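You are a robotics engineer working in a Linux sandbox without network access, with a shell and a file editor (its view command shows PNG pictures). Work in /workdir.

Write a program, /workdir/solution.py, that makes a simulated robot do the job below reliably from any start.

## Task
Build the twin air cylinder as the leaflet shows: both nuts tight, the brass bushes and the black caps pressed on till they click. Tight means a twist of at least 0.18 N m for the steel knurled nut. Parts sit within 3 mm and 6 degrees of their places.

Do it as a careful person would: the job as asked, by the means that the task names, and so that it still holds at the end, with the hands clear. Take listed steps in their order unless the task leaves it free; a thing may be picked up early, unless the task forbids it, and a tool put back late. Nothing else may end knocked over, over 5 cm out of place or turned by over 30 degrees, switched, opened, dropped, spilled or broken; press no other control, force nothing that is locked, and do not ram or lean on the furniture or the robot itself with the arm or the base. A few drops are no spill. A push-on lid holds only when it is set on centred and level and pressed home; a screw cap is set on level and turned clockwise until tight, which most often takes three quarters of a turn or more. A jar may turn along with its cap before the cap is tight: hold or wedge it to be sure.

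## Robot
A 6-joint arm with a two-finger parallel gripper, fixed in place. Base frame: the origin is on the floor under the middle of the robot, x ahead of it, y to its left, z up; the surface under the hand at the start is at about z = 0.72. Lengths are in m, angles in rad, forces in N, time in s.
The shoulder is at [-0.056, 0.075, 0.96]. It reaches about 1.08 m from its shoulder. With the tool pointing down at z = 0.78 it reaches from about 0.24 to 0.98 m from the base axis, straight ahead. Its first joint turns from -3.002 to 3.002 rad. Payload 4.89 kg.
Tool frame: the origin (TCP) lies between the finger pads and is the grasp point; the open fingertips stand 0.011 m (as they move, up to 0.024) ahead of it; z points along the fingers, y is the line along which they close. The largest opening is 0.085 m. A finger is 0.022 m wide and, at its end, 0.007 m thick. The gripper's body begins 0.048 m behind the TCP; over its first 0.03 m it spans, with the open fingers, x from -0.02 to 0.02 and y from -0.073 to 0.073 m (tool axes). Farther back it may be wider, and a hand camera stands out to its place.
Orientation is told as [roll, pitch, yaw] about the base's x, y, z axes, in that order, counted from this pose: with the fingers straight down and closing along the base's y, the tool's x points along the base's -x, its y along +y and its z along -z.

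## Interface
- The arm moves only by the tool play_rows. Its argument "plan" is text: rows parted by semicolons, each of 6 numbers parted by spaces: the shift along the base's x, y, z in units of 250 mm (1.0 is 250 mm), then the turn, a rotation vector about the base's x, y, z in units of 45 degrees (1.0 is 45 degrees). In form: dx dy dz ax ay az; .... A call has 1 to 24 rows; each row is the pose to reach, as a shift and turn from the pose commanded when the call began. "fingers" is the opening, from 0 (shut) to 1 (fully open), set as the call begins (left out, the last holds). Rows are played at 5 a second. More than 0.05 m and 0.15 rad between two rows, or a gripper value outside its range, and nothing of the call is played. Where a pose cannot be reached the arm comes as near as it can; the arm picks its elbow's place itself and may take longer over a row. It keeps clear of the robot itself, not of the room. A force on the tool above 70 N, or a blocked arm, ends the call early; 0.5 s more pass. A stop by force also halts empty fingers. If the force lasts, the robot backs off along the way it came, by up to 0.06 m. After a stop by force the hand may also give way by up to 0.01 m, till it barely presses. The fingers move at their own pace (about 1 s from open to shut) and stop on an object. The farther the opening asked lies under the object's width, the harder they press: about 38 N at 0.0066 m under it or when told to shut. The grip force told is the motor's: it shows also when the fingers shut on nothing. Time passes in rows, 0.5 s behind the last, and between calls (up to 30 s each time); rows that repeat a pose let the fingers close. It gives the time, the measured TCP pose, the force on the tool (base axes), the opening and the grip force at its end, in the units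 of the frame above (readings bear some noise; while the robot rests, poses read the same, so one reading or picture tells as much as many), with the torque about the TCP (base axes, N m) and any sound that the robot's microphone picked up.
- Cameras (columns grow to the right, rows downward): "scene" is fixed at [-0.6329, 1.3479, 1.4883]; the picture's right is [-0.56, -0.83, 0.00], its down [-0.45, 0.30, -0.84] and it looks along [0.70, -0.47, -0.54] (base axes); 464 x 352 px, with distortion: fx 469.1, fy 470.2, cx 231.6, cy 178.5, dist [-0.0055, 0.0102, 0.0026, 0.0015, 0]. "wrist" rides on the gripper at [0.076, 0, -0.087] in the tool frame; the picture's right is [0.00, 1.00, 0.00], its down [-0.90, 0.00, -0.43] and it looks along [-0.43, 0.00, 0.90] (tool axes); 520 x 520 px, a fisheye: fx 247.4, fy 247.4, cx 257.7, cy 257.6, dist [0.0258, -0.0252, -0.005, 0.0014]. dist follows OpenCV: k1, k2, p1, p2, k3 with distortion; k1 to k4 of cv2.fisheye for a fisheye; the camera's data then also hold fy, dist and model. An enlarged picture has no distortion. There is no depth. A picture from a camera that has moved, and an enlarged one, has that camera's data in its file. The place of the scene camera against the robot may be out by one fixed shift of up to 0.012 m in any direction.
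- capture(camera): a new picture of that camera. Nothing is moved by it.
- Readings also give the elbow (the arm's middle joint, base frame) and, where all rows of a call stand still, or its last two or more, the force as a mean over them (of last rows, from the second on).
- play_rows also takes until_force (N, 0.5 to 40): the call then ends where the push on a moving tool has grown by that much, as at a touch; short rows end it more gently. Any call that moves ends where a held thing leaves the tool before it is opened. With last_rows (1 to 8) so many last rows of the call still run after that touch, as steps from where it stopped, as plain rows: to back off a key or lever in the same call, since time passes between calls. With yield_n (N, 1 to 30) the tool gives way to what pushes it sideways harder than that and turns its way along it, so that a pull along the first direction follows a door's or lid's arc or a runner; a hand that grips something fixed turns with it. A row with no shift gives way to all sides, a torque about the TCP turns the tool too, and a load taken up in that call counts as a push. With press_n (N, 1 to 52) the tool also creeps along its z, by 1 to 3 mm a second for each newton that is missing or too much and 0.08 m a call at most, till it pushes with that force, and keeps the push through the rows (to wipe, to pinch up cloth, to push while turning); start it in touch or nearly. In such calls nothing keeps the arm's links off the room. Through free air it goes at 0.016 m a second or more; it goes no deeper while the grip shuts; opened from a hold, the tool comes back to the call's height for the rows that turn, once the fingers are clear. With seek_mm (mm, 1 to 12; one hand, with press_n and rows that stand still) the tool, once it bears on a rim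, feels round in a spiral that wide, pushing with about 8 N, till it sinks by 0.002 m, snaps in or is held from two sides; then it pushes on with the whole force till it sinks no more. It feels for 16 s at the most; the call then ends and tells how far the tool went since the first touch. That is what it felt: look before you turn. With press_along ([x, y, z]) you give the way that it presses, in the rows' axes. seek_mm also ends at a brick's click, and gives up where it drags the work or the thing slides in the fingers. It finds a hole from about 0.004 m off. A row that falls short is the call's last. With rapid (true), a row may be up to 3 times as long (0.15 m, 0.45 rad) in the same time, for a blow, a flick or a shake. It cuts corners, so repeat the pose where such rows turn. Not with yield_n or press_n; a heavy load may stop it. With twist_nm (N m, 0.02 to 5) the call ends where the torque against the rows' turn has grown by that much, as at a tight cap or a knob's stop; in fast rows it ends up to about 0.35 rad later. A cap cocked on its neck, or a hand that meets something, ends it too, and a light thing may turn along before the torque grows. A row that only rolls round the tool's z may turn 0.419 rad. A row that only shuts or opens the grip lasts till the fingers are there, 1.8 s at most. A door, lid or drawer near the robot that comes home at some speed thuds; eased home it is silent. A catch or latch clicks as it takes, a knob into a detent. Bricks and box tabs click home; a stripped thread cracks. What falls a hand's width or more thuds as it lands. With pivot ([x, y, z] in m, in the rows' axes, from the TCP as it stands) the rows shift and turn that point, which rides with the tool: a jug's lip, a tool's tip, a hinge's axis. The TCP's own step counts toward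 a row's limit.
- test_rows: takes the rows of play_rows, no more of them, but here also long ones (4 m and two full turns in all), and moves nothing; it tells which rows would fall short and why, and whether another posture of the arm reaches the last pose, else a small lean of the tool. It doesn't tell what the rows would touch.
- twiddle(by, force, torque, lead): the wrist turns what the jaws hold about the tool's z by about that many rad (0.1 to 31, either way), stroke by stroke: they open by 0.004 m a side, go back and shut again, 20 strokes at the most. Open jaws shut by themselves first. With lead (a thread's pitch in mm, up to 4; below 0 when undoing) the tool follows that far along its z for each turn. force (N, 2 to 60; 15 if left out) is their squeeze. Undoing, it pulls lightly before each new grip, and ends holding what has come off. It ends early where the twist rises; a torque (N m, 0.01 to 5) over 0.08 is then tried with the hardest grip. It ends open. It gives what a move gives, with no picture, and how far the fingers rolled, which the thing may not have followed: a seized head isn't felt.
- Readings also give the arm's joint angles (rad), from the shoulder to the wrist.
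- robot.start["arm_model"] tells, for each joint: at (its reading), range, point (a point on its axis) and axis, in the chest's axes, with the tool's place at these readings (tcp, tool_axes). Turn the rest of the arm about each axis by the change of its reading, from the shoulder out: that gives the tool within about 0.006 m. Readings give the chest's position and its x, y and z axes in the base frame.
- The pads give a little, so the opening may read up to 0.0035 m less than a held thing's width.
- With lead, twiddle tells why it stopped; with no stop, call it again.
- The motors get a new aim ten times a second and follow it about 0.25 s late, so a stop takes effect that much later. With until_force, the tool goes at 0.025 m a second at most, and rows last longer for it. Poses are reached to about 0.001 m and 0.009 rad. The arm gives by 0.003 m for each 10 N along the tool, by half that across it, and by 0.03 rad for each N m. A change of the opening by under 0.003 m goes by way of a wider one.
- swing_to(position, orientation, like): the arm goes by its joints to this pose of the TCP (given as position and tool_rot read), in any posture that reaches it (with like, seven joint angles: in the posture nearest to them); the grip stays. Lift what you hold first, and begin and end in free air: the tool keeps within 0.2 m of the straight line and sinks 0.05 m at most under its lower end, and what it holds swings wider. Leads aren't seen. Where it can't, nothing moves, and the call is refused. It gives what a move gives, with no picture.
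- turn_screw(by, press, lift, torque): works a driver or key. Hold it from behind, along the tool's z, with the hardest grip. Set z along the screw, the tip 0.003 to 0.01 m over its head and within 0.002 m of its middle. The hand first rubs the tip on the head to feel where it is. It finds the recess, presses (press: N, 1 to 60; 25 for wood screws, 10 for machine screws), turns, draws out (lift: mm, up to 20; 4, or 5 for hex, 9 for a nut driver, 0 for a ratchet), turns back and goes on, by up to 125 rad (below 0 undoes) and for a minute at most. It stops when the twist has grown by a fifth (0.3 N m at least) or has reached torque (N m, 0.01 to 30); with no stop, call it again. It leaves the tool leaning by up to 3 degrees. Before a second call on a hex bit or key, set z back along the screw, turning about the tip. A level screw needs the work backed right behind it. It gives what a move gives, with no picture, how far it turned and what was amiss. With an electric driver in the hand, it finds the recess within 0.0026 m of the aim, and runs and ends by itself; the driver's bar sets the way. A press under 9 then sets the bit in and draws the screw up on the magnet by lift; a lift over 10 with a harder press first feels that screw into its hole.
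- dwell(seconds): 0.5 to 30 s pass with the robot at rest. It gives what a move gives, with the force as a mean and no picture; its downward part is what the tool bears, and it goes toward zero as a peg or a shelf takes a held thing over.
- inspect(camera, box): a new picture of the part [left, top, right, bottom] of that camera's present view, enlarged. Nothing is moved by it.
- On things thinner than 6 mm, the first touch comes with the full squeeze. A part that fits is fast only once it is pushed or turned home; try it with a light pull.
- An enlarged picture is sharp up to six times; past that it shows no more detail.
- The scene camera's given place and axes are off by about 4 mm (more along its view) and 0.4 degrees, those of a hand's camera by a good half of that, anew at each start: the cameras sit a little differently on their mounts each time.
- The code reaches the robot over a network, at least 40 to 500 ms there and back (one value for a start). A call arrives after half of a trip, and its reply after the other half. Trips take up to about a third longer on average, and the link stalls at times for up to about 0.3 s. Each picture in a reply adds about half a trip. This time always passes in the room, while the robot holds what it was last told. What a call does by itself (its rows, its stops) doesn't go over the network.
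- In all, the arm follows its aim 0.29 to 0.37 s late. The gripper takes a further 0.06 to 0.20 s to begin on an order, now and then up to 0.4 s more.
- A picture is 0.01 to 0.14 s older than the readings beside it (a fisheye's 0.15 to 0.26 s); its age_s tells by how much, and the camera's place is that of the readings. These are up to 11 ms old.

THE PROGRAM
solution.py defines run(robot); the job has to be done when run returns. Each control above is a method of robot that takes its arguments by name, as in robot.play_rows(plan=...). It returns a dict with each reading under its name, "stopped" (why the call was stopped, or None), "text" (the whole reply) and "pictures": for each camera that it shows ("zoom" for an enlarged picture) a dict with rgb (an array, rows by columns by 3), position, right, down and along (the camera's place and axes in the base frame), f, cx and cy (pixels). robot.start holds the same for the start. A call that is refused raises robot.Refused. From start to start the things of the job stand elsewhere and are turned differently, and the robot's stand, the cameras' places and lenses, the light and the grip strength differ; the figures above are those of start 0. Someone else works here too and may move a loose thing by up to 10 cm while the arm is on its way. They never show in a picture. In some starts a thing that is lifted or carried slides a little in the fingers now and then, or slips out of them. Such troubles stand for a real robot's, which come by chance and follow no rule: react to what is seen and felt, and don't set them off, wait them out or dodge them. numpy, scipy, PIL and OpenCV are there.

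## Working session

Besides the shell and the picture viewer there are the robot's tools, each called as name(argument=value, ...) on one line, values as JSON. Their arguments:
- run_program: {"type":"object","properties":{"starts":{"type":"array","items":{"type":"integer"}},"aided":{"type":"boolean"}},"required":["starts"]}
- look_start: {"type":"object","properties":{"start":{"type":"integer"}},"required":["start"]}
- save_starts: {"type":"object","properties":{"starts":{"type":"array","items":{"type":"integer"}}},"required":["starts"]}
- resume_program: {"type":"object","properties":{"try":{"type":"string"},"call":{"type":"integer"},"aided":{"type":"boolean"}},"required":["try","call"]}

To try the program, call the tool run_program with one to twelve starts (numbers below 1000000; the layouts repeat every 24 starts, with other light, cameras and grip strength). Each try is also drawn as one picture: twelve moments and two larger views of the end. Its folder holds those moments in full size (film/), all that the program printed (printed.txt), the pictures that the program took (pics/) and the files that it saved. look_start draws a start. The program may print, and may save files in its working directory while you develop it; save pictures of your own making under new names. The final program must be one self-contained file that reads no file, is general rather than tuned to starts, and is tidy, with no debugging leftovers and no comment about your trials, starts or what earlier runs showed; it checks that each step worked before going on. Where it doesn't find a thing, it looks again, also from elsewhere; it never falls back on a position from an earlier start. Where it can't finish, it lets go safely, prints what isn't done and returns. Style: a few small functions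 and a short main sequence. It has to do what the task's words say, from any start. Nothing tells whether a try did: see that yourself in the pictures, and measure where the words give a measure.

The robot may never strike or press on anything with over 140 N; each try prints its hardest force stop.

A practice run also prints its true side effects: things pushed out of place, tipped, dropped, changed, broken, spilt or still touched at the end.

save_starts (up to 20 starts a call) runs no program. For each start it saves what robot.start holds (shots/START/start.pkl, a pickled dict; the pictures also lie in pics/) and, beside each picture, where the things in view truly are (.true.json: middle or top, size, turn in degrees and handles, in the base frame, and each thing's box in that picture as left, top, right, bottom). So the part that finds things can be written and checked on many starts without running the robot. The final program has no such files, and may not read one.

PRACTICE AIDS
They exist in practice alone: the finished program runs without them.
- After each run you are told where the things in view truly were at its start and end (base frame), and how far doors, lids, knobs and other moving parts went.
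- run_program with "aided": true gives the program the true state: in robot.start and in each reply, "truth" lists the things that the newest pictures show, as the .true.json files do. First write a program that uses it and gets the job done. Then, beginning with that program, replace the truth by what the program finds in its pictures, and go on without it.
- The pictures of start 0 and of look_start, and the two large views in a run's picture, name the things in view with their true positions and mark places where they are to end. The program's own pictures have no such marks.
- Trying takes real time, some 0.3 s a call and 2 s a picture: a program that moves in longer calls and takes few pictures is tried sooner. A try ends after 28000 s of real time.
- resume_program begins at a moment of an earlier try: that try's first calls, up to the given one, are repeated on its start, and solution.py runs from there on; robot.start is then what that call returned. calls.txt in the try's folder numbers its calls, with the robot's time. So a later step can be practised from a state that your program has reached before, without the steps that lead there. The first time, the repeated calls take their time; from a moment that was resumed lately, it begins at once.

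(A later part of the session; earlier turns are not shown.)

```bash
                    persist(bench, tighten, nut)
                tight = True
        print("The cylinder is built.")
    except (Trouble, robot.Refused) as trouble:
        undone = [part.kind.name for part in bench.parts if not part.fitted] + ["tightening the nuts"] * (not tight)
        print(f"Stopped: {trouble}. Not done: {', '.join(undone)}.")
    try:
        withdraw(bench)
    except (Trouble, robot.Refused) as trouble:
        print(f"The hand may not be clear: {trouble}")
EOF
python3 - <<'EOF'
s=open('/workdir/src/a_shapes.py').read()
s=s.replace('''    """A step did not work."""
''','''    """A step did not work."""


class Lost(Trouble):
    """A thing is not where it was thought to be."""

    def __init__(self, thing):
        super().__init__(f"the {thing.kind.name} is not where it should be")
        self.thing = thing
''')
s=s.replace('''    fitted: bool = False
''','''    fitted: bool = False
    view: object = None         # the picture in which it was found
''')
open('/workdir/src/a_shapes.py','w').write(s)
s=open('/workdir/src/b_vision.py').read()
s=s.replace("def fit_mount(thing, views):","def fit_mount(thing, views, others):").replace("edges = [view.edges(thing) for view in views]","edges = [view.edges(thing, others) for view in views]")
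open('/workdir/src/b_vision.py','w').write(s)
EOF
cat > dev/plan.py <<'EOF'
# offline dry run of the planner on the true layouts
exec(open('/workdir/dev/off.py').read())
L=pickle.load(open('/workdir/dev/leaf.pkl','rb'))
for s_,c,y in ((0,(106,389),173),(12,(370,-254),93),(23,(376,7),95)): L[s_]=frame((*c,720),np.radians(y)*UP)@frame((0,-96.5,0),(np.pi/3,0,0))
class R: Refused=ZeroDivisionError
def sim(s,T=None):
    r=R(); r.start=start_of(s%24); b=Bench(r); arm=b.arm; b.leaflet.pose=L[s%24]; out=[]
    for t in T or truth(s): adopt(b,t,None)
    def go(p,o=None,plan=True):
        if plan:
            w=b.way(p,max(o or 0,arm.opening))
            if b.lowest(w[1])>260 and b.lowest(w[1])>b.lowest(w[0])+1: out.append('high%d'%b.lowest(w[1]))
        arm.aim=arm.pose=p; arm.joints=[arm.links.roll(p)]; arm.opening=o or arm.opening
    def pick(bench,t):
        g=plan_grasp(b,t); go(raised(g.tool,g.drop),g.opening); b.held,b.hold=t,g.hold; arm.opening=t.kind.width
        lean=np.pi-slant(g.tool); m=ease(b,g.tool,g.drop,g.opening,b.obstacles(t))
        if lean>.01 or m<8: out.append('%s r%d lean%.2f%s skew%.1f off%.0f m%.0f'%(t.kind.name[-6:],norm((t.middle-arm.links.shoulder)[:2]),lean,'u' if g.tool[2,0]>0 else 'd',norm(turn_between(t.pose,g.tool@g.hold)) if not t.round else 0,norm((apply(g.tool,(0,0,12))-t.middle)[:2]),m))
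        return g
    global pick_up,let_go
    pick_up=pick; arm.move=lambda *a,**k:0; b.check=lambda *a:1
    def let_go(bench,h): b.held=None
    try:
        p0=b.base.pose; bring_base_near(b)
        if apart(p0,b.base.pose): out.append('BASE moved %.0f'%apart(p0,b.base.pose)); go(b.base.pose@inv(p0)@arm.aim,plan=False)
        for t in b.parts:
            while (g:=pick(b,t)).via is not None:
                go(raised(g.via,30)@inv(b.hold)); t.pose=g.via; b.held=None; go(raised(arm.aim,max(0,t.skin[:,2].max()-720+15-b.lowest(arm.aim))),t.kind.width+9,False)
            k=t.kind; depth={SLEEVE:SLEEVE_RELEASE,NUT:THREAD_START}.get(k,k.level); turn=over_seat(b,t,b.hold,depth,-2.4 if k is NUT else None)
            low=raised(b.seat(t)@turn,depth-k.level)@inv(b.hold); m=ease(b,low,k.entry+35-depth,k.width+9,b.obstacles(t))
            if m<4: out.append('%s seat m%.0f'%(k.name,m))
            go(raised(low,k.entry+35-depth)); b.held=None; t.fitted=True; b.set_base(b.base.pose); go(raised(low,(140 if k is BARREL else 182)-b.lowest(low)),k.width+9,False)
    except Trouble as e: out.append('FAIL '+str(e)+' '+(t.kind.name))
    return out
if __name__=='__main__':
  for s in map(int,sys.argv[1:]):
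    t0=time.time(); o=sim(s); print(s,'%.0fs'%(time.time()-t0),'; '.join(o),flush=True)
EOF
python3 dev/plan.py $(seq 0 11) > /tmp/a.txt 2>&1 & python3 dev/plan.py $(seq 12 23) > /tmp/b.txt 2>&1; wait; cat /tmp/a.txt /tmp/b.txt | cut -c1-400
```

```text
0 10s BASE moved 25; yoke r930 lean0.32d skew0.0 off0 m5; cap r904 lean0.10d skew0.0 off0 m16
1 9s BASE moved 25; sleeve r944 lean0.20d skew0.0 off0 m16; bush r932 lean0.10u skew0.0 off0 m16
2 11s bush r717 lean0.10u skew0.0 off0 m5
3 10s head r956 lean0.20d skew0.0 off0 m16; cap r1028 lean0.58d skew0.0 off1 m16
4 13s BASE moved 35; nut r954 lean0.20u skew0.0 off0 m16; bush r816 lean0.10d skew0.0 off0 m4; cap r924 lean0.10d skew0.0 off0 m16
5 10s on rod r911 lean0.10d skew0.0 off0 m16; on rod r907 lean0.10d skew0.0 off0 m16; sleeve r974 lean0.32d skew0.0 off0 m16; head r1038 lean0.87u skew0.2 off1 m16
6 8s bush r515 lean0.00d skew0.0 off0 m8
7 12s bush r823 lean0.00d skew0.0 off0 m6; yoke r1020 lean0.58u skew0.0 off0 m16
8 11s bush r963 lean0.20u skew0.0 off0 m16
9 10s head r922 lean0.10d skew0.0 off0 m16; bush r729 lean0.00d skew0.0 off0 m4
10 11s sleeve r922 lean0.10d skew0.0 off0 m16; head r947 lean0.32d skew0.0 off0 m16; nut r930 lean0.10d skew0.0 off0 m16; bush r713 lean0.10u skew0.0 off0 m7; yoke r922 lean0.10u skew0.0 off0 m16
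11 9s nut r1003 lean0.45d skew0.0 off0 m16
12 10s base r891 lean0.00d skew0.0 off0 m5; BASE moved 42; sleeve r901 lean0.32d skew0.0 off0 m8; sleeve r852 lean0.00d skew0.0 off0 m7; nut r957 lean0.20u skew0.0 off0 m16
13 12s barrel r912 lean0.10d skew0.0 off0 m16; barrel r969 lean0.32d skew0.0 off0 m16; bush r668 lean0.10d skew0.0 off0 m9
14 11s barrel r913 lean0.10d skew0.0 off0 m16; head r1014 lean0.70d skew0.2 off1 m16; yoke r1004 lean0.70d skew0.6 off0 m16
15 8s on rod r901 lean0.10u skew0.0 off0 m16
16 10s 
17 3s FAIL the head cannot be grasped where it is head
18 9s on rod r901 lean0.10d skew0.0 off0 m16
19 8s 
20 11s BASE moved 72; nut r1025 lean0.58d skew0.0 off0 m16; FAIL there is no clear way for the arm yoke
21 10s head r933 lean0.20d skew0.0 off0 m16; cap r567 lean0.10u skew0.0 off0 m4
22 7s on rod r901 lean0.10d skew0.0 off0 m16; head r949 lean0.32d skew0.4 off0 m16; FAIL there is no clear way for the arm nut
23 9s 
```

```bash
cd /workdir && ls -la . src dev && wc -l src/*.py && cat src/a_shapes.py
```

```text
.:
total 68
drwxr-xr-x  9 agent agent  4096 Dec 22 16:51 .
drwxr-xr-x 22 root  root   4096 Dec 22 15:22 ..
drwxr-xr-x  2 agent agent  4096 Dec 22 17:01 dev
drwxr-xr-x  3 agent agent  4096 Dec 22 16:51 old
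drwxr-xr-x  2 agent agent  4096 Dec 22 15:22 pics
drwxr-xr-x 22 agent agent  4096 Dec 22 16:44 runs
drwxr-xr-x 26 agent agent  4096 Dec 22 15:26 shots
-rw-r--r--  1 agent agent 28763 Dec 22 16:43 solution.py
drwxr-xr-x  2 agent agent  4096 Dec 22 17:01 src
drwxr-xr-x  3 agent agent  4096 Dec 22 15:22 start0

dev:
total 4040
drwxr-xr-x 2 agent agent    4096 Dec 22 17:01 .
drwxr-xr-x 9 agent agent    4096 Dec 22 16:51 ..
-rw-r--r-- 1 agent agent     138 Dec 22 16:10 b.sh
-rw-r--r-- 1 agent agent    2165 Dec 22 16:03 common.py
-rw-r--r-- 1 agent agent    1832 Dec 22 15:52 dbg.py
-rw-r--r-- 1 agent agent    4240 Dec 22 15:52 e1.py
-rw-r--r-- 1 agent agent     957 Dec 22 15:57 e2.py
-rw-r--r-- 1 agent agent    4224 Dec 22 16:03 e3.py
-rw-r--r-- 1 agent agent    2015 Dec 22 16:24 e4.py
-rw-r--r-- 1 agent agent    2793 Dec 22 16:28 e5.py
-rw-r--r-- 1 agent agent     873 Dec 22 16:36 e6.py
-rw-r--r-- 1 agent agent     797 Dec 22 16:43 e7.py
-rw-r--r-- 1 agent agent    4288 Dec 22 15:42 fit0.py
-rw-r--r-- 1 agent agent     760 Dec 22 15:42 g1.py
-rw-r--r-- 1 agent agent    3683 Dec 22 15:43 g2.py
-rw-r--r-- 1 agent agent    1866 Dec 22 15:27 lay.py
-rw-r--r-- 1 agent agent    4010 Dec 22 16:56 leaf.pkl
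-rw-r--r-- 1 agent agent    2846 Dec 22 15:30 lib0.py
-rw-r--r-- 1 agent agent     357 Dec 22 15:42 logm.py
-rw-r--r-- 1 agent agent 1489380 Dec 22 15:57 m.png
-rw-r--r-- 1 agent agent 2517351 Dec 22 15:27 m2.png
-rw-r--r-- 1 agent agent     626 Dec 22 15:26 mont.py
-rw-r--r-- 1 agent agent    1488 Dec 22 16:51 off.py
-rw-r--r-- 1 agent agent     796 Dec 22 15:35 ortho.py
-rw-r--r-- 1 agent agent    2573 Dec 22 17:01 plan.py
-rw-r--r-- 1 agent agent     726 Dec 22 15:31 reach.py
-rw-r--r-- 1 agent agent    1223 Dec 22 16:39 stat.py
-rw-r--r-- 1 agent agent    2393 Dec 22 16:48 t1.py
-rw-r--r-- 1 agent agent     586 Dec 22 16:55 t2.py
-rw-r--r-- 1 agent agent    1522 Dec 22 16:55 t3.py

src:
total 76
drwxr-xr-x 2 agent agent  4096 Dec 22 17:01 .
drwxr-xr-x 9 agent agent  4096 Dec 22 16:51 ..
-rw-r--r-- 1 agent agent 11736 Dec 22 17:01 a_shapes.py
-rw-r--r-- 1 agent agent 12393 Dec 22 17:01 b_vision.py
-rw-r--r-- 1 agent agent  7336 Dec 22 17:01 c_arm.py
-rw-r--r-- 1 agent agent 12061 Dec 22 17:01 d_bench.py
-rw-r--r-- 1 agent agent 17170 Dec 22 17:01 e_steps.py
  300 src/a_shapes.py
  226 src/b_vision.py
  142 src/c_arm.py
  240 src/d_bench.py
  399 src/e_steps.py
 1307 total
"""Builds the twin air cylinder. Lengths are in mm; poses are 4x4 matrices in the base frame."""
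from dataclasses import dataclass
from functools import cache, cached_property
from itertools import product

import cv2
import numpy as np
from numpy.linalg import inv, norm
from scipy.spatial.transform import Rotation


# ---------------------------------------------------------------- geometry

UP = np.array([0.0, 0.0, 1.0])
DOWNWARD = np.diag([-1.0, 1.0, -1.0, 1.0])
ALL_ROUND = np.linspace(0, 2 * np.pi, 24, endpoint=False)
EITHER_WAY = np.array([0, np.pi])


class Trouble(Exception):
    """A step did not work."""


class Lost(Trouble):
    """A thing is not where it was thought to be."""

    def __init__(self, thing):
        super().__init__(f"the {thing.kind.name} is not where it should be")
        self.thing = thing


def frame(place=(0, 0, 0), turn=(0, 0, 0)):
    pose = np.eye(4)
    pose[:3, :3] = cv2.Rodrigues(np.array(turn, float))[0]
    pose[:3, 3] = place
    return pose


def spin(angle):
    return frame(turn=angle * UP)


def tilt(angle):
    return frame(turn=(0, angle, 0))


def about(axes, motion):
    """The motion, given in those axes, in the base frame."""
    return axes @ motion @ inv(axes)


def raised(pose, height):
    return frame(height * UP) @ pose


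def apply(pose, points):
    return np.asarray(points, float) @ pose[:3, :3].T + pose[:3, 3]


def turn_between(first, second):
    return Rotation.from_matrix(second[:3, :3] @ first[:3, :3].T).as_rotvec()


def heading(pose):
    return np.arctan2(pose[1, 0] - pose[0, 1], pose[0, 0] + pose[1, 1])


def bearing(vector):
    return np.arctan2(vector[1], vector[0])


def slant(pose):
    """The angle between the pose's z axis and the upward direction."""
    return np.arccos(np.clip(pose[2, 2], -1, 1))


def apart(first, second):
    return norm(first[:2, 3] - second[:2, 3])


def unit(vectors):
    return vectors / np.maximum(norm(vectors, axis=-1, keepdims=True), 1e-9)


def wrapped(angle):
    return (angle + np.pi) % (2 * np.pi) - np.pi


def spaced(start, end, step):
    return np.linspace(start, end, 1 + int(np.ceil(norm(np.subtract(end, start)) / step)))


def lattice(middle, radius, step):
    """A level square of points, as rows by columns."""
    steps = np.arange(step / 2 - radius, radius, step)
    return np.dstack(np.meshgrid(steps, steps, [0])) + middle


def ring(x, radius, z, count):
    angle = np.linspace(0, 2 * np.pi, count, endpoint=False)
    outward = np.c_[np.cos(angle), np.sin(angle), np.zeros(count)]
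    return radius * outward + (x, 0, z), np.cross(UP, outward)


def line(start, end):
    points = spaced(start, end, 2.5)
    return points, np.tile(unit(np.subtract(end, start)), (len(points), 1))


class Shape:
    """A solid of boxes (low corner, high corner), and of posts and holes (x, [(radius, z), ...])."""

    def __init__(self, boxes=(), posts=(), holes=()):
        self.boxes = [np.sort(np.array(box, float), axis=0) for box in boxes]
        self.posts = [(x, np.array(profile, float)) for x, profile in posts]
        self.holes = [(x, np.array(profile, float)) for x, profile in holes]

    def gap(self, points):
        """About how far the points are outside the solid, with its holes filled."""
        x, y, z = np.moveaxis(points, -1, 0)
        gaps = []
        for low, high in self.boxes:
            beyond = np.maximum(low - points, points - high)
            gaps.append(norm(np.maximum(beyond, 0), axis=-1) + np.minimum(beyond.max(-1), 0))
        for middle, profile in self.posts:
            radius, height = profile.T
            sideways = np.hypot(x - middle, y) - np.interp(z, height, radius)
            gaps.append(np.maximum(sideways, np.maximum(height[0] - z, z - height[-1])))
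        return np.min(gaps, axis=0)

    def hides(self, points, eye):
        """Which of the points the solid hides from the eye."""
        steps = np.r_[0.3, 0.7, 1.2, 2:30:1.5, 30:240:4]
        steps = np.minimum(steps, norm(eye - points, axis=1)[:, None] - 30)
        rays = points[:, None] + unit(eye - points)[:, None] * steps[..., None]
        solid = self.gap(rays) < -0.01
        for middle, profile in self.holes:
            bore = np.interp(rays[..., 2], profile[:, 1], profile[:, 0], 0, 0)
            solid &= np.hypot(rays[..., 0] - middle, rays[..., 1]) >= bore
        return solid.any(1)

    def edges(self, eye):
        """Points on the edges and outlines that the eye sees, with their directions."""
        found = [ring(x, radius, z, int(24 + 2 * radius))
                 for x, profile in self.posts + self.holes for radius, z in profile]
        for x, profile in self.posts:
            for ((radius, low), (next_radius, high)), side in product(zip(profile, profile[1:]), (-1, 1)):
                away = np.hypot(eye[0] - x, eye[1])
                if radius == next_radius and away > radius:
                    angle = np.arctan2(eye[1], eye[0] - x) + side * np.arccos(radius / away)
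                    foot = np.array([x + radius * np.cos(angle), radius * np.sin(angle), 0])
                    found.append(line(foot + low * UP, foot + high * UP))
        for low, high in self.boxes:
            for side, z in product((low, high), (low[2], high[2])):
                found.append(line((low[0] + 4, side[1], z), (high[0] - 4, side[1], z)))
                found.append(line((side[0], low[1] + 4, z), (side[0], high[1] - 4, z)))
        points, directions = (np.vstack(column) for column in zip(*found))
        seen = ~self.hides(points, eye)
        return points[seen], directions[seen]

    @cached_property
    def skin(self):
        """Points all over the solid."""
        points = [list(product(*(spaced(a, b, max(7, (b - a) / 30)) for a, b in box.T))) for box in self.boxes]
        for x, profile in self.posts:
            radius, height = profile.T
            points += [ring(x, np.interp(z, height, radius), z, 12)[0]
                       for z in np.r_[height, spaced(height[0], height[-1], 12)]]
        points = np.vstack(points)
        return points[self.gap(points) > -0.5]

    @cached_property
    def corners(self):
        return np.vstack([list(product(*box.T)) for box in self.boxes])


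def slab(length, width, height):
    return [((-length / 2, -width / 2, 0), (length / 2, width / 2, height))]


def drilled(places, *profile):
    return [(x, profile) for x in places]


def fingertip(opening):
    """How far the fingertips stand ahead of the TCP."""
    return np.interp(opening, (0, 21, 35, 45, 55, 70, 85), (24, 24, 23, 21.7, 19.8, 16.2, 11))


@cache
def hand_shape(opening):
    """The gripper with its camera, in the tool frame."""
    half, tip = opening / 2, fingertip(opening)
    boxes = [((-20, -70, -95), (20, 70, -48)), ((-40, -40, -200), (40, 40, -72)),
             ((-62, -18, -120), (-38, 18, -70)), ((38, -17, -130), (104, 17, -82))]
    for side in (-1, 1):
        for width, thickness, back, front in ((11, 8, 38, 0), (8, 15, 38, 4), (20, 24, 60, 32),
                                              (15, 38, 72, 36), (15, 48, 72, 50)):
            boxes.append(((-width, side * half, tip - back), (width, side * (half + thickness), tip - front)))
    return Shape(boxes)


# ---------------------------------------------------------------- the parts

@dataclass(frozen=True, eq=False)
class Kind:
    name: str
    colour: str
    shape: Shape
    width: float = 0        # between the fingers
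    grip: float = 0         # height of the fingertips over its foot
    seats: tuple = (0,)     # its places along the base
    level: float = 0        # height of its foot once it is fitted
    entry: float = 0        # height of its foot where it first meets the assembly
    bulk: Shape = None      # the room it may take up, if that is more than its shape


BORES, TIES, RACK_HOLES = (-26, 26), (-76, 76), (-35, 35)
TIE_RODS = [(x, [(4, 24), (4, 129), (3, 130)]) for x in TIES]

LEAFLET = Kind("leaflet", "any", Shape([((-210, 0, -2), (210, 305, 0)), ((-203, 10, 0), (203, 99, 0.1)),
                                         ((-203, 187, 0), (203, 276, 0.1)), ((53, 33, 0.1), (193, 77, 0.2))]))
BASE = Kind("base", "any", Shape(slab(190, 58, 24), TIE_RODS, drilled(BORES, (15.3, 16), (15.3, 22.5), (16.8, 24))),
            width=29, grip=17, bulk=Shape(slab(190, 58, 24) + slab(66, 94, 20), TIE_RODS))
RACK = Kind("rack", "any", Shape(slab(140, 60, 30), holes=drilled(RACK_HOLES, (13, 29), (14, 30))))
BARREL = Kind("barrel", "pale", Shape([], [(0, [(14.5, 0), (15, 0.5), (15, 89.5), (14.5, 90)])],
                                      drilled([0], (13.8, 0), (13, 0.8), (13, 89.2), (13.8, 90))),
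              width=30, grip=64, seats=BORES, level=16, entry=24)
ROD = Kind("piston rod", "any", Shape([], [(0, [(11.6, 0), (12.6, 1), (12.6, 13), (11.6, 14), (6, 14.01),
                                                (6, 133.5), (5.5, 134), (4, 134.01), (4, 155), (3, 156)])]),
           width=12, grip=108, seats=BORES, level=16, entry=106)
SLEEVE = Kind("sleeve", "pale", Shape([], [(0, [(9.8, 0), (11, 1.2), (11, 28.8), (9.8, 30)])],
                                      drilled([0], (8, 0), (6.5, 1.5), (6.5, 28.5), (8, 30))),
              width=22, grip=12, seats=BORES, level=30, entry=172)
HEAD = Kind("head", "blue", Shape(slab(190, 42, 20), [], drilled(TIES, (6, 0), (4.5, 1.5), (4.5, 19.2), (5.3, 20))
                                  + drilled(BORES, (16.8, 0), (15.3, 1.5), (15.3, 5), (9.2, 5.01), (9.2, 19.2), (10, 20))),
            width=42, grip=3, level=101, entry=172)
NUT = Kind("nut", "pale", Shape([], [(0, [(10, 0), (10, 5), (13.4, 5.01), (13.4, 19), (12.4, 20)])],
                                drilled([0], (5.6, 0), (4.4, 1.2), (4.4, 20))),
           width=28, grip=6, seats=TIES, level=121, entry=130)
BUSH = Kind("bush", "brass", Shape([], [(0, [(8, 0), (9, 1), (9, 12), (12.5, 12.01), (12.5, 23), (11.5, 24)])],
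                                   drilled([0], (7.6, 0), (6.4, 1.2), (6.4, 24))),
            width=25, grip=13.5, seats=BORES, level=109, entry=172)
YOKE = Kind("yoke", "red", Shape(slab(84, 26, 12), [], drilled(BORES, (5.8, 0), (4.6, 1.2), (4.6, 10.8), (5.8, 12))),
            width=26, grip=2, level=150, entry=172)
CAP = Kind("cap", "black", Shape([], [(0, [(11, 0), (11, 15), (8, 19)])], drilled([0], (5.4, 0), (4.2, 1.2), (4.2, 10))),
           width=22, grip=4, seats=BORES, level=162, entry=172)
PARTS = (BARREL, ROD, SLEEVE, HEAD, NUT, BUSH, YOKE, CAP)       # in the leaflet's order


@dataclass(eq=False)
class Thing:
    kind: Kind
    pose: np.ndarray = None     # None while it is not known
    seat: float = 0
    fitted: bool = False
    view: object = None         # the picture in which it was found

    @property
    def shape(self):
        return self.kind.shape

    @property
    def bulk(self):
        return self.kind.bulk or self.kind.shape

    @property
    def height(self):
        return self.shape.skin[:, 2].max()

    @property
    def middle(self):
        return apply(self.pose, self.height / 2 * UP)

    @property
    def skin(self):
        return apply(self.pose, self.bulk.skin)

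    @property
    def round(self):
        return not self.shape.boxes

    @property
    def upright(self):
        return slant(self.pose) < 0.3


def resting(kind, turn):
    """The pose, turned like this, in which a part lies on the origin."""
    pose = frame(-Thing(kind, turn).middle) @ turn
    return raised(pose, -Thing(kind, pose).skin[:, 2].min())


def ways_to_rest(kind, fallen):
    angles = [0]
    if fallen and Thing(kind).round:
        angles += [np.pi / 2 + 0.055 * (kind is ROD)] + [np.pi] * (kind in (NUT, BUSH, CAP))
    return [resting(kind, tilt(angle)) for angle in angles]
```

```bash
cd /workdir && cat src/b_vision.py
```

```text
# ---------------------------------------------------------------- pictures

def camera_pose(picture):
    axes = np.array([picture["right"], picture["down"], picture["along"]]).T
    return frame(1000 * np.array(picture["position"]), Rotation.from_matrix(axes).as_rotvec())


def sample(image, pixels):
    """The image's values at the pixels (an array of rows of points), 0 outside it."""
    return cv2.remap(image, np.clip(pixels, -9, 9999).astype(np.float32), None, cv2.INTER_LINEAR)


def edge_field(image):
    """Each pixel's edge direction as a doubled angle: length 1 on an edge, near 0 on a plain face."""
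    dx, dy = (cv2.Scharr(image, cv2.CV_32F, *order, scale=1 / 32) for order in ((1, 0), (0, 1)))
    power = (dx * dx + dy * dy).sum(2)
    grain = max(1.0, 9 * np.percentile(power[power > 1e-4], 35)) if power.max() > 1e-4 else 1.0
    return np.dstack([(dx * dx - dy * dy).sum(2), 2 * (dx * dy).sum(2)]) / (power + grain)[..., None], grain


def doubled(normals):
    return np.stack([normals[..., 0] ** 2 - normals[..., 1] ** 2, 2 * normals[..., 0] * normals[..., 1]], -1)


class View:
    """A picture with its camera's pose and the solids (shape, pose) of the hand that may hide things."""

    def __init__(self, picture, pose, screens=()):
        self.picture, self.pose, self.screens = picture, pose, list(screens)
        self.rgb = np.asarray(picture["rgb"], np.float32)
        self.size = np.array(self.rgb.shape[1::-1])
        if picture.get("model") == "fisheye":
            self.size[1] = picture["cy"] + 0.15 * picture["f"]      # the fingers fill the rest
        self.image = cv2.GaussianBlur(16 * np.sqrt(self.rgb + 10), (0, 0), 0.8)
        self.field, grain = edge_field(self.image)
        self.grain = np.sqrt(grain)

    def project(self, points):
        return project(self.picture, apply(inv(self.pose), points))

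    def scale(self, point):
        """Pixels for each mm at that point."""
        return norm(self.project(point + self.pose[:3, 0]) - self.project(point))

    def shows(self, points):
        pixels = self.project(points)
        inside = ((pixels > 3) & (pixels < self.size - 4)).all(-1)
        return inside & (unit(points - self.pose[:3, 3]) @ self.pose[:3, 2] > 0.52)

    def edges(self, thing, others=()):
        """The thing's edge points and directions, in its own frame, that this view should show."""
        eye = self.pose[:3, 3]
        points, directions = thing.shape.edges(apply(inv(thing.pose), eye))
        placed = apply(thing.pose, points)
        seen = self.shows(placed)
        for shape, pose in self.screens + [(other.shape, other.pose) for other in others if other is not thing]:
            if seen.any():
                seen[seen] = ~shape.hides(apply(inv(pose), placed[seen]), apply(inv(pose), eye))
        return points[seen], directions[seen]

    def colour(self, thing):
        """The name of the colour that the picture has where the thing would be."""
        points = thing.shape.skin
        points = points[points[:, 2] > 0.8 * thing.height] * (0.85, 0.85, 1)
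        red, green, blue = np.median(sample(self.rgb, self.project(apply(thing.pose, points))[None])[0], axis=0) + 4
        tests = {"red": red > 1.6 * green, "blue": blue > 1.45 * red, "brass": blue < 0.58 * red,
                 "black": green < 0.42 * np.percentile(self.rgb[::8, ::8, 1], 75), "pale": True}
        return next(name for name, passed in tests.items() if passed)

    def trace(self, points, directions):
        """The pixels of edge points and the normals of their edges."""
        pixels = self.project(points)
        return pixels, unit(self.project(points + 0.1 * directions) - pixels)[..., ::-1] * (1, -1)

    def nearest_edges(self, pixels, normals, span):
        """How far along each normal a true edge lies, and how much to trust it (0 for none)."""
        steps = np.arange(-np.ceil(span) - 1, np.ceil(span) + 1.1, 0.5)
        across = pixels[:, None] + normals[:, None] * steps[:, None]
        along = (normals[:, ::-1] * (1, -1))[:, None]
        profile = sum(sample(self.image, across + k * along) for k in (-1.5, 0, 1.5)) / 3
        slope = norm(profile[:, 2:] - profile[:, :-2], axis=2)
        before, here, after = slope[:, :-2], slope[:, 1:-1], slope[:, 2:]
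        aligned = (sample(self.field, across[:, 2:-2]) * doubled(normals)[:, None]).sum(2) > 0.4
        merit = ((here > before) & (here >= after) & aligned) * np.sqrt(here) * np.exp(-2 * (steps[2:-2] / span) ** 2)
        best = np.arange(len(pixels)), merit.argmax(1)
        bend = np.minimum(before[best] - 2 * here[best] + after[best], -1e-6)
        offsets = steps[2:-2][best[1]] + np.clip(0.25 * (before[best] - after[best]) / bend, -0.3, 0.3)
        return offsets, (merit[best] > 0) * np.minimum(here[best] / (5 * self.grain), 1)


def project(lens, points):
    """The pixels of points given in the camera's frame."""
    flat = points[..., :2] / np.maximum(points[..., 2:], 1.0)
    radius = np.maximum(norm(flat, axis=-1, keepdims=True), 1e-9)
    if lens.get("model") == "fisheye":
        angle = np.arctan(radius)
        flat = flat * angle * np.polyval([*lens["dist"][::-1], 1], angle ** 2) / radius
    elif "dist" in lens:
        flat = flat * (1 + lens["dist"][0] * radius ** 2 + lens["dist"][1] * radius ** 4)
    return flat * (lens["f"], lens.get("fy", lens["f"])) + (lens["cx"], lens["cy"])


def nudge(twist):
    """A shift (first three numbers) and a turn (last three)."""
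    return frame(twist[:3], twist[3:])


def edge_equations(view, pose, edges, span, movers):
    """Linear equations for small twists, in the movers' axes, that bring model edges onto true ones."""
    points, directions = apply(pose, edges[0]), edges[1] @ pose[:3, :3].T
    pixels, normals = view.trace(points, directions)
    reach = max(2.0, span * view.scale(points.mean(0)))
    offsets, trust = view.nearest_edges(pixels, normals, reach)
    slopes = [((view.project(apply(about(mover, nudge(twist)), points)) - pixels) * normals).sum(1) / 1e-4
              for mover in movers for twist in 1e-4 * np.eye(6)]
    return np.transpose(slopes), offsets, trust, np.full(len(points), reach / 4)


def solve(equations, give, so_far=0):
    """Robust least squares; give tells how far each unknown may stray from where it began."""
    slopes, offsets, trust, tolerance = (np.concatenate(column) for column in zip(*equations))
    slopes, change = slopes * give, np.zeros(len(give))
    for softness in (4, 2, 1, 1, 1):
        weight = trust / (1 + ((offsets - slopes @ change) / (softness * tolerance)) ** 2) / (2 * tolerance) ** 2
        change = np.linalg.solve((slopes.T * weight) @ slopes + np.eye(len(give)),
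                                 (slopes.T * weight) @ offsets - so_far / np.maximum(give, 1e-9))
    return change * give, np.mean((trust > 0) & (abs(offsets - slopes @ change) < 2 * tolerance))


def snap(view, pose, edges, axes, slack):
    """The best of a grid of poses, within the slack along and about each of the axes."""
    points, directions = (column[::1 + len(column) // 200] for column in edges)
    lever = np.r_[1, 1, 1, [np.percentile(norm(apply(inv(axes) @ pose, points), axis=1), 80)] * 3]
    scale = view.scale(apply(pose, points.mean(0)))
    step = max(0.6, 1.2 / scale)
    while np.prod(2 * np.floor(slack * lever / step) + 1) > 3000:
        step *= 1.15
    grid = [np.arange(-int(most * arm / step), most * arm / step + 1e-6) * step / arm for most, arm in zip(slack, lever)]
    poses = about(axes, np.array([nudge(twist) for twist in product(*grid)])) @ pose
    turns = poses[:, :3, :3].transpose(0, 2, 1)
    pixels, normals = view.trace(points @ turns + poses[:, None, :3, 3], directions @ turns)
    field = cv2.GaussianBlur(view.field, (0, 0), 0.45 * step * scale)
    return poses[(sample(field, pixels) * doubled(normals)).sum((1, 2)).argmax()]


def refine(view, pose, edges, axes, give):
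    """The share of the edges that are really there, and the pose that fits them best."""
    total = np.zeros(6)
    for span in (1.5, 0.8, 0.4, 0.3):
        twist, share = solve([edge_equations(view, pose, edges, span, [axes])], give, total)
        pose, total = about(axes, nudge(twist)) @ pose, total + twist
    return share, pose


def locate(thing, view, slack, others=(), axes=None, enough=0.55):
    """Corrects the thing's pose. Returns the share of its edges found: 0 for too few, None if it is hidden."""
    axes, slack = frame(thing.middle) if axes is None else axes, np.array(slack, float)
    edges = view.edges(thing, others)
    if len(edges[0]) < 20:
        return None
    share, pose = refine(view, thing.pose, edges, axes, slack)
    moved = Thing(thing.kind, snap(view, thing.pose, edges, axes, slack))
    edges = view.edges(moved, [other for other in others if other is not thing])
    if len(edges[0]) >= 20:
        rival = refine(view, moved.pose, edges, axes, slack)
        share, pose = rival if rival[0] > share + 0.03 else (share, pose)
    if share < enough:
        return 0
    thing.pose = pose
    return share


def fit_mount(thing, views, others):
    """Refines a standing thing's pose together with the camera's; returns the camera's correction."""
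    correction, give = np.eye(4), np.array([5, 5, 5, 0, 0, 0.05, 3, 3, 3, 0.01, 0.01, 0.01])
    edges = [view.edges(thing, others) for view in views]
    for span in (6, 4, 3, 2, 1.2, 0.8, 0.5, 0.4):
        twists, share = solve([edge_equations(view, thing.pose, seen, span, [thing.pose, view.pose])
                               for view, seen in zip(views, edges)], give)
        thing.pose, correction = thing.pose @ nudge(twists[:6]), correction @ inv(nudge(twists[6:]))
        for view in views:
            view.pose = view.pose @ inv(nudge(twists[6:]))
    return correction, share


class Chart:
    """A picture redrawn from straight above, level by level, to search for outlines."""

    def __init__(self, view, middle, radius):
        self.view, self.middle, self.radius, self.levels = view, middle, radius, {}

    def level(self, cell, height):
        if (cell, height) not in self.levels:
            spots = lattice(self.middle + height * UP, self.radius, 8 * cell)
            pixels, shown = (cv2.resize(np.float32(values), None, fx=8, fy=8)
                             for values in (self.view.project(spots), self.view.shows(spots)))
            self.levels[cell, height] = edge_field(sample(self.view.image, pixels))[0] * (shown > 0.99)[..., None]
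        return self.levels[cell, height]

    def match(self, cell, points, directions):
        """How well these edges fit at each place."""
        size = round(2 * self.radius / cell)
        total = np.zeros((size, size), np.float32)
        for (x, y, z), normal in zip(np.int32(np.round(points / cell)), unit(directions[:, 1::-1] * (1, -1))):
            window = self.level(cell, z * cell)[max(0, y):size + min(0, y), max(0, x):size + min(0, x)]
            total[max(0, -y):size - max(0, y), max(0, -x):size - max(0, x)] += cv2.transform(window, doubled(normal)[None])
        return total / len(points)

    def guesses(self, kind, rest):
        """Where a thing of this kind may be that rests this way, likeliest first."""
        points, directions = kind.shape.edges(apply(inv(rest), 600 * UP))
        chosen = np.flatnonzero(abs(directions @ rest[2, :3]) < 0.9)
        points, directions = (column[chosen[::1 + len(chosen) // 80]] for column in (points, directions))
        span = norm(apply(rest, points)[:, :2], axis=1).max()
        cell = 1.5 if span < 50 else 3 if span < 150 else 6
        sweep = (0.01 if abs(rest[2, 2]) > 0.9 else 2 * np.pi) if Thing(kind).round else np.pi * (1 + (kind is LEAFLET))
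        poses = [spin(yaw) @ rest for yaw in np.arange(0, sweep, 1.6 * cell / span)]
        best, which = 0, 0
        for index, pose in enumerate(poses):
            score = self.match(cell, apply(pose, points), directions @ pose[:3, :3].T)
            best, which = np.maximum(best, score), np.where(score > best, index, which)
        peaks = (best > (0.3 if kind is LEAFLET else 0.48)) & (best == cv2.dilate(best, np.ones((15, 15))))
        found = sorted(zip(best[peaks], lattice(self.middle, self.radius, cell)[peaks], which[peaks]), key=lambda peak: -peak[0])
        return [(score, Thing(kind, frame(place) @ poses[index])) for score, place, index in found]
```

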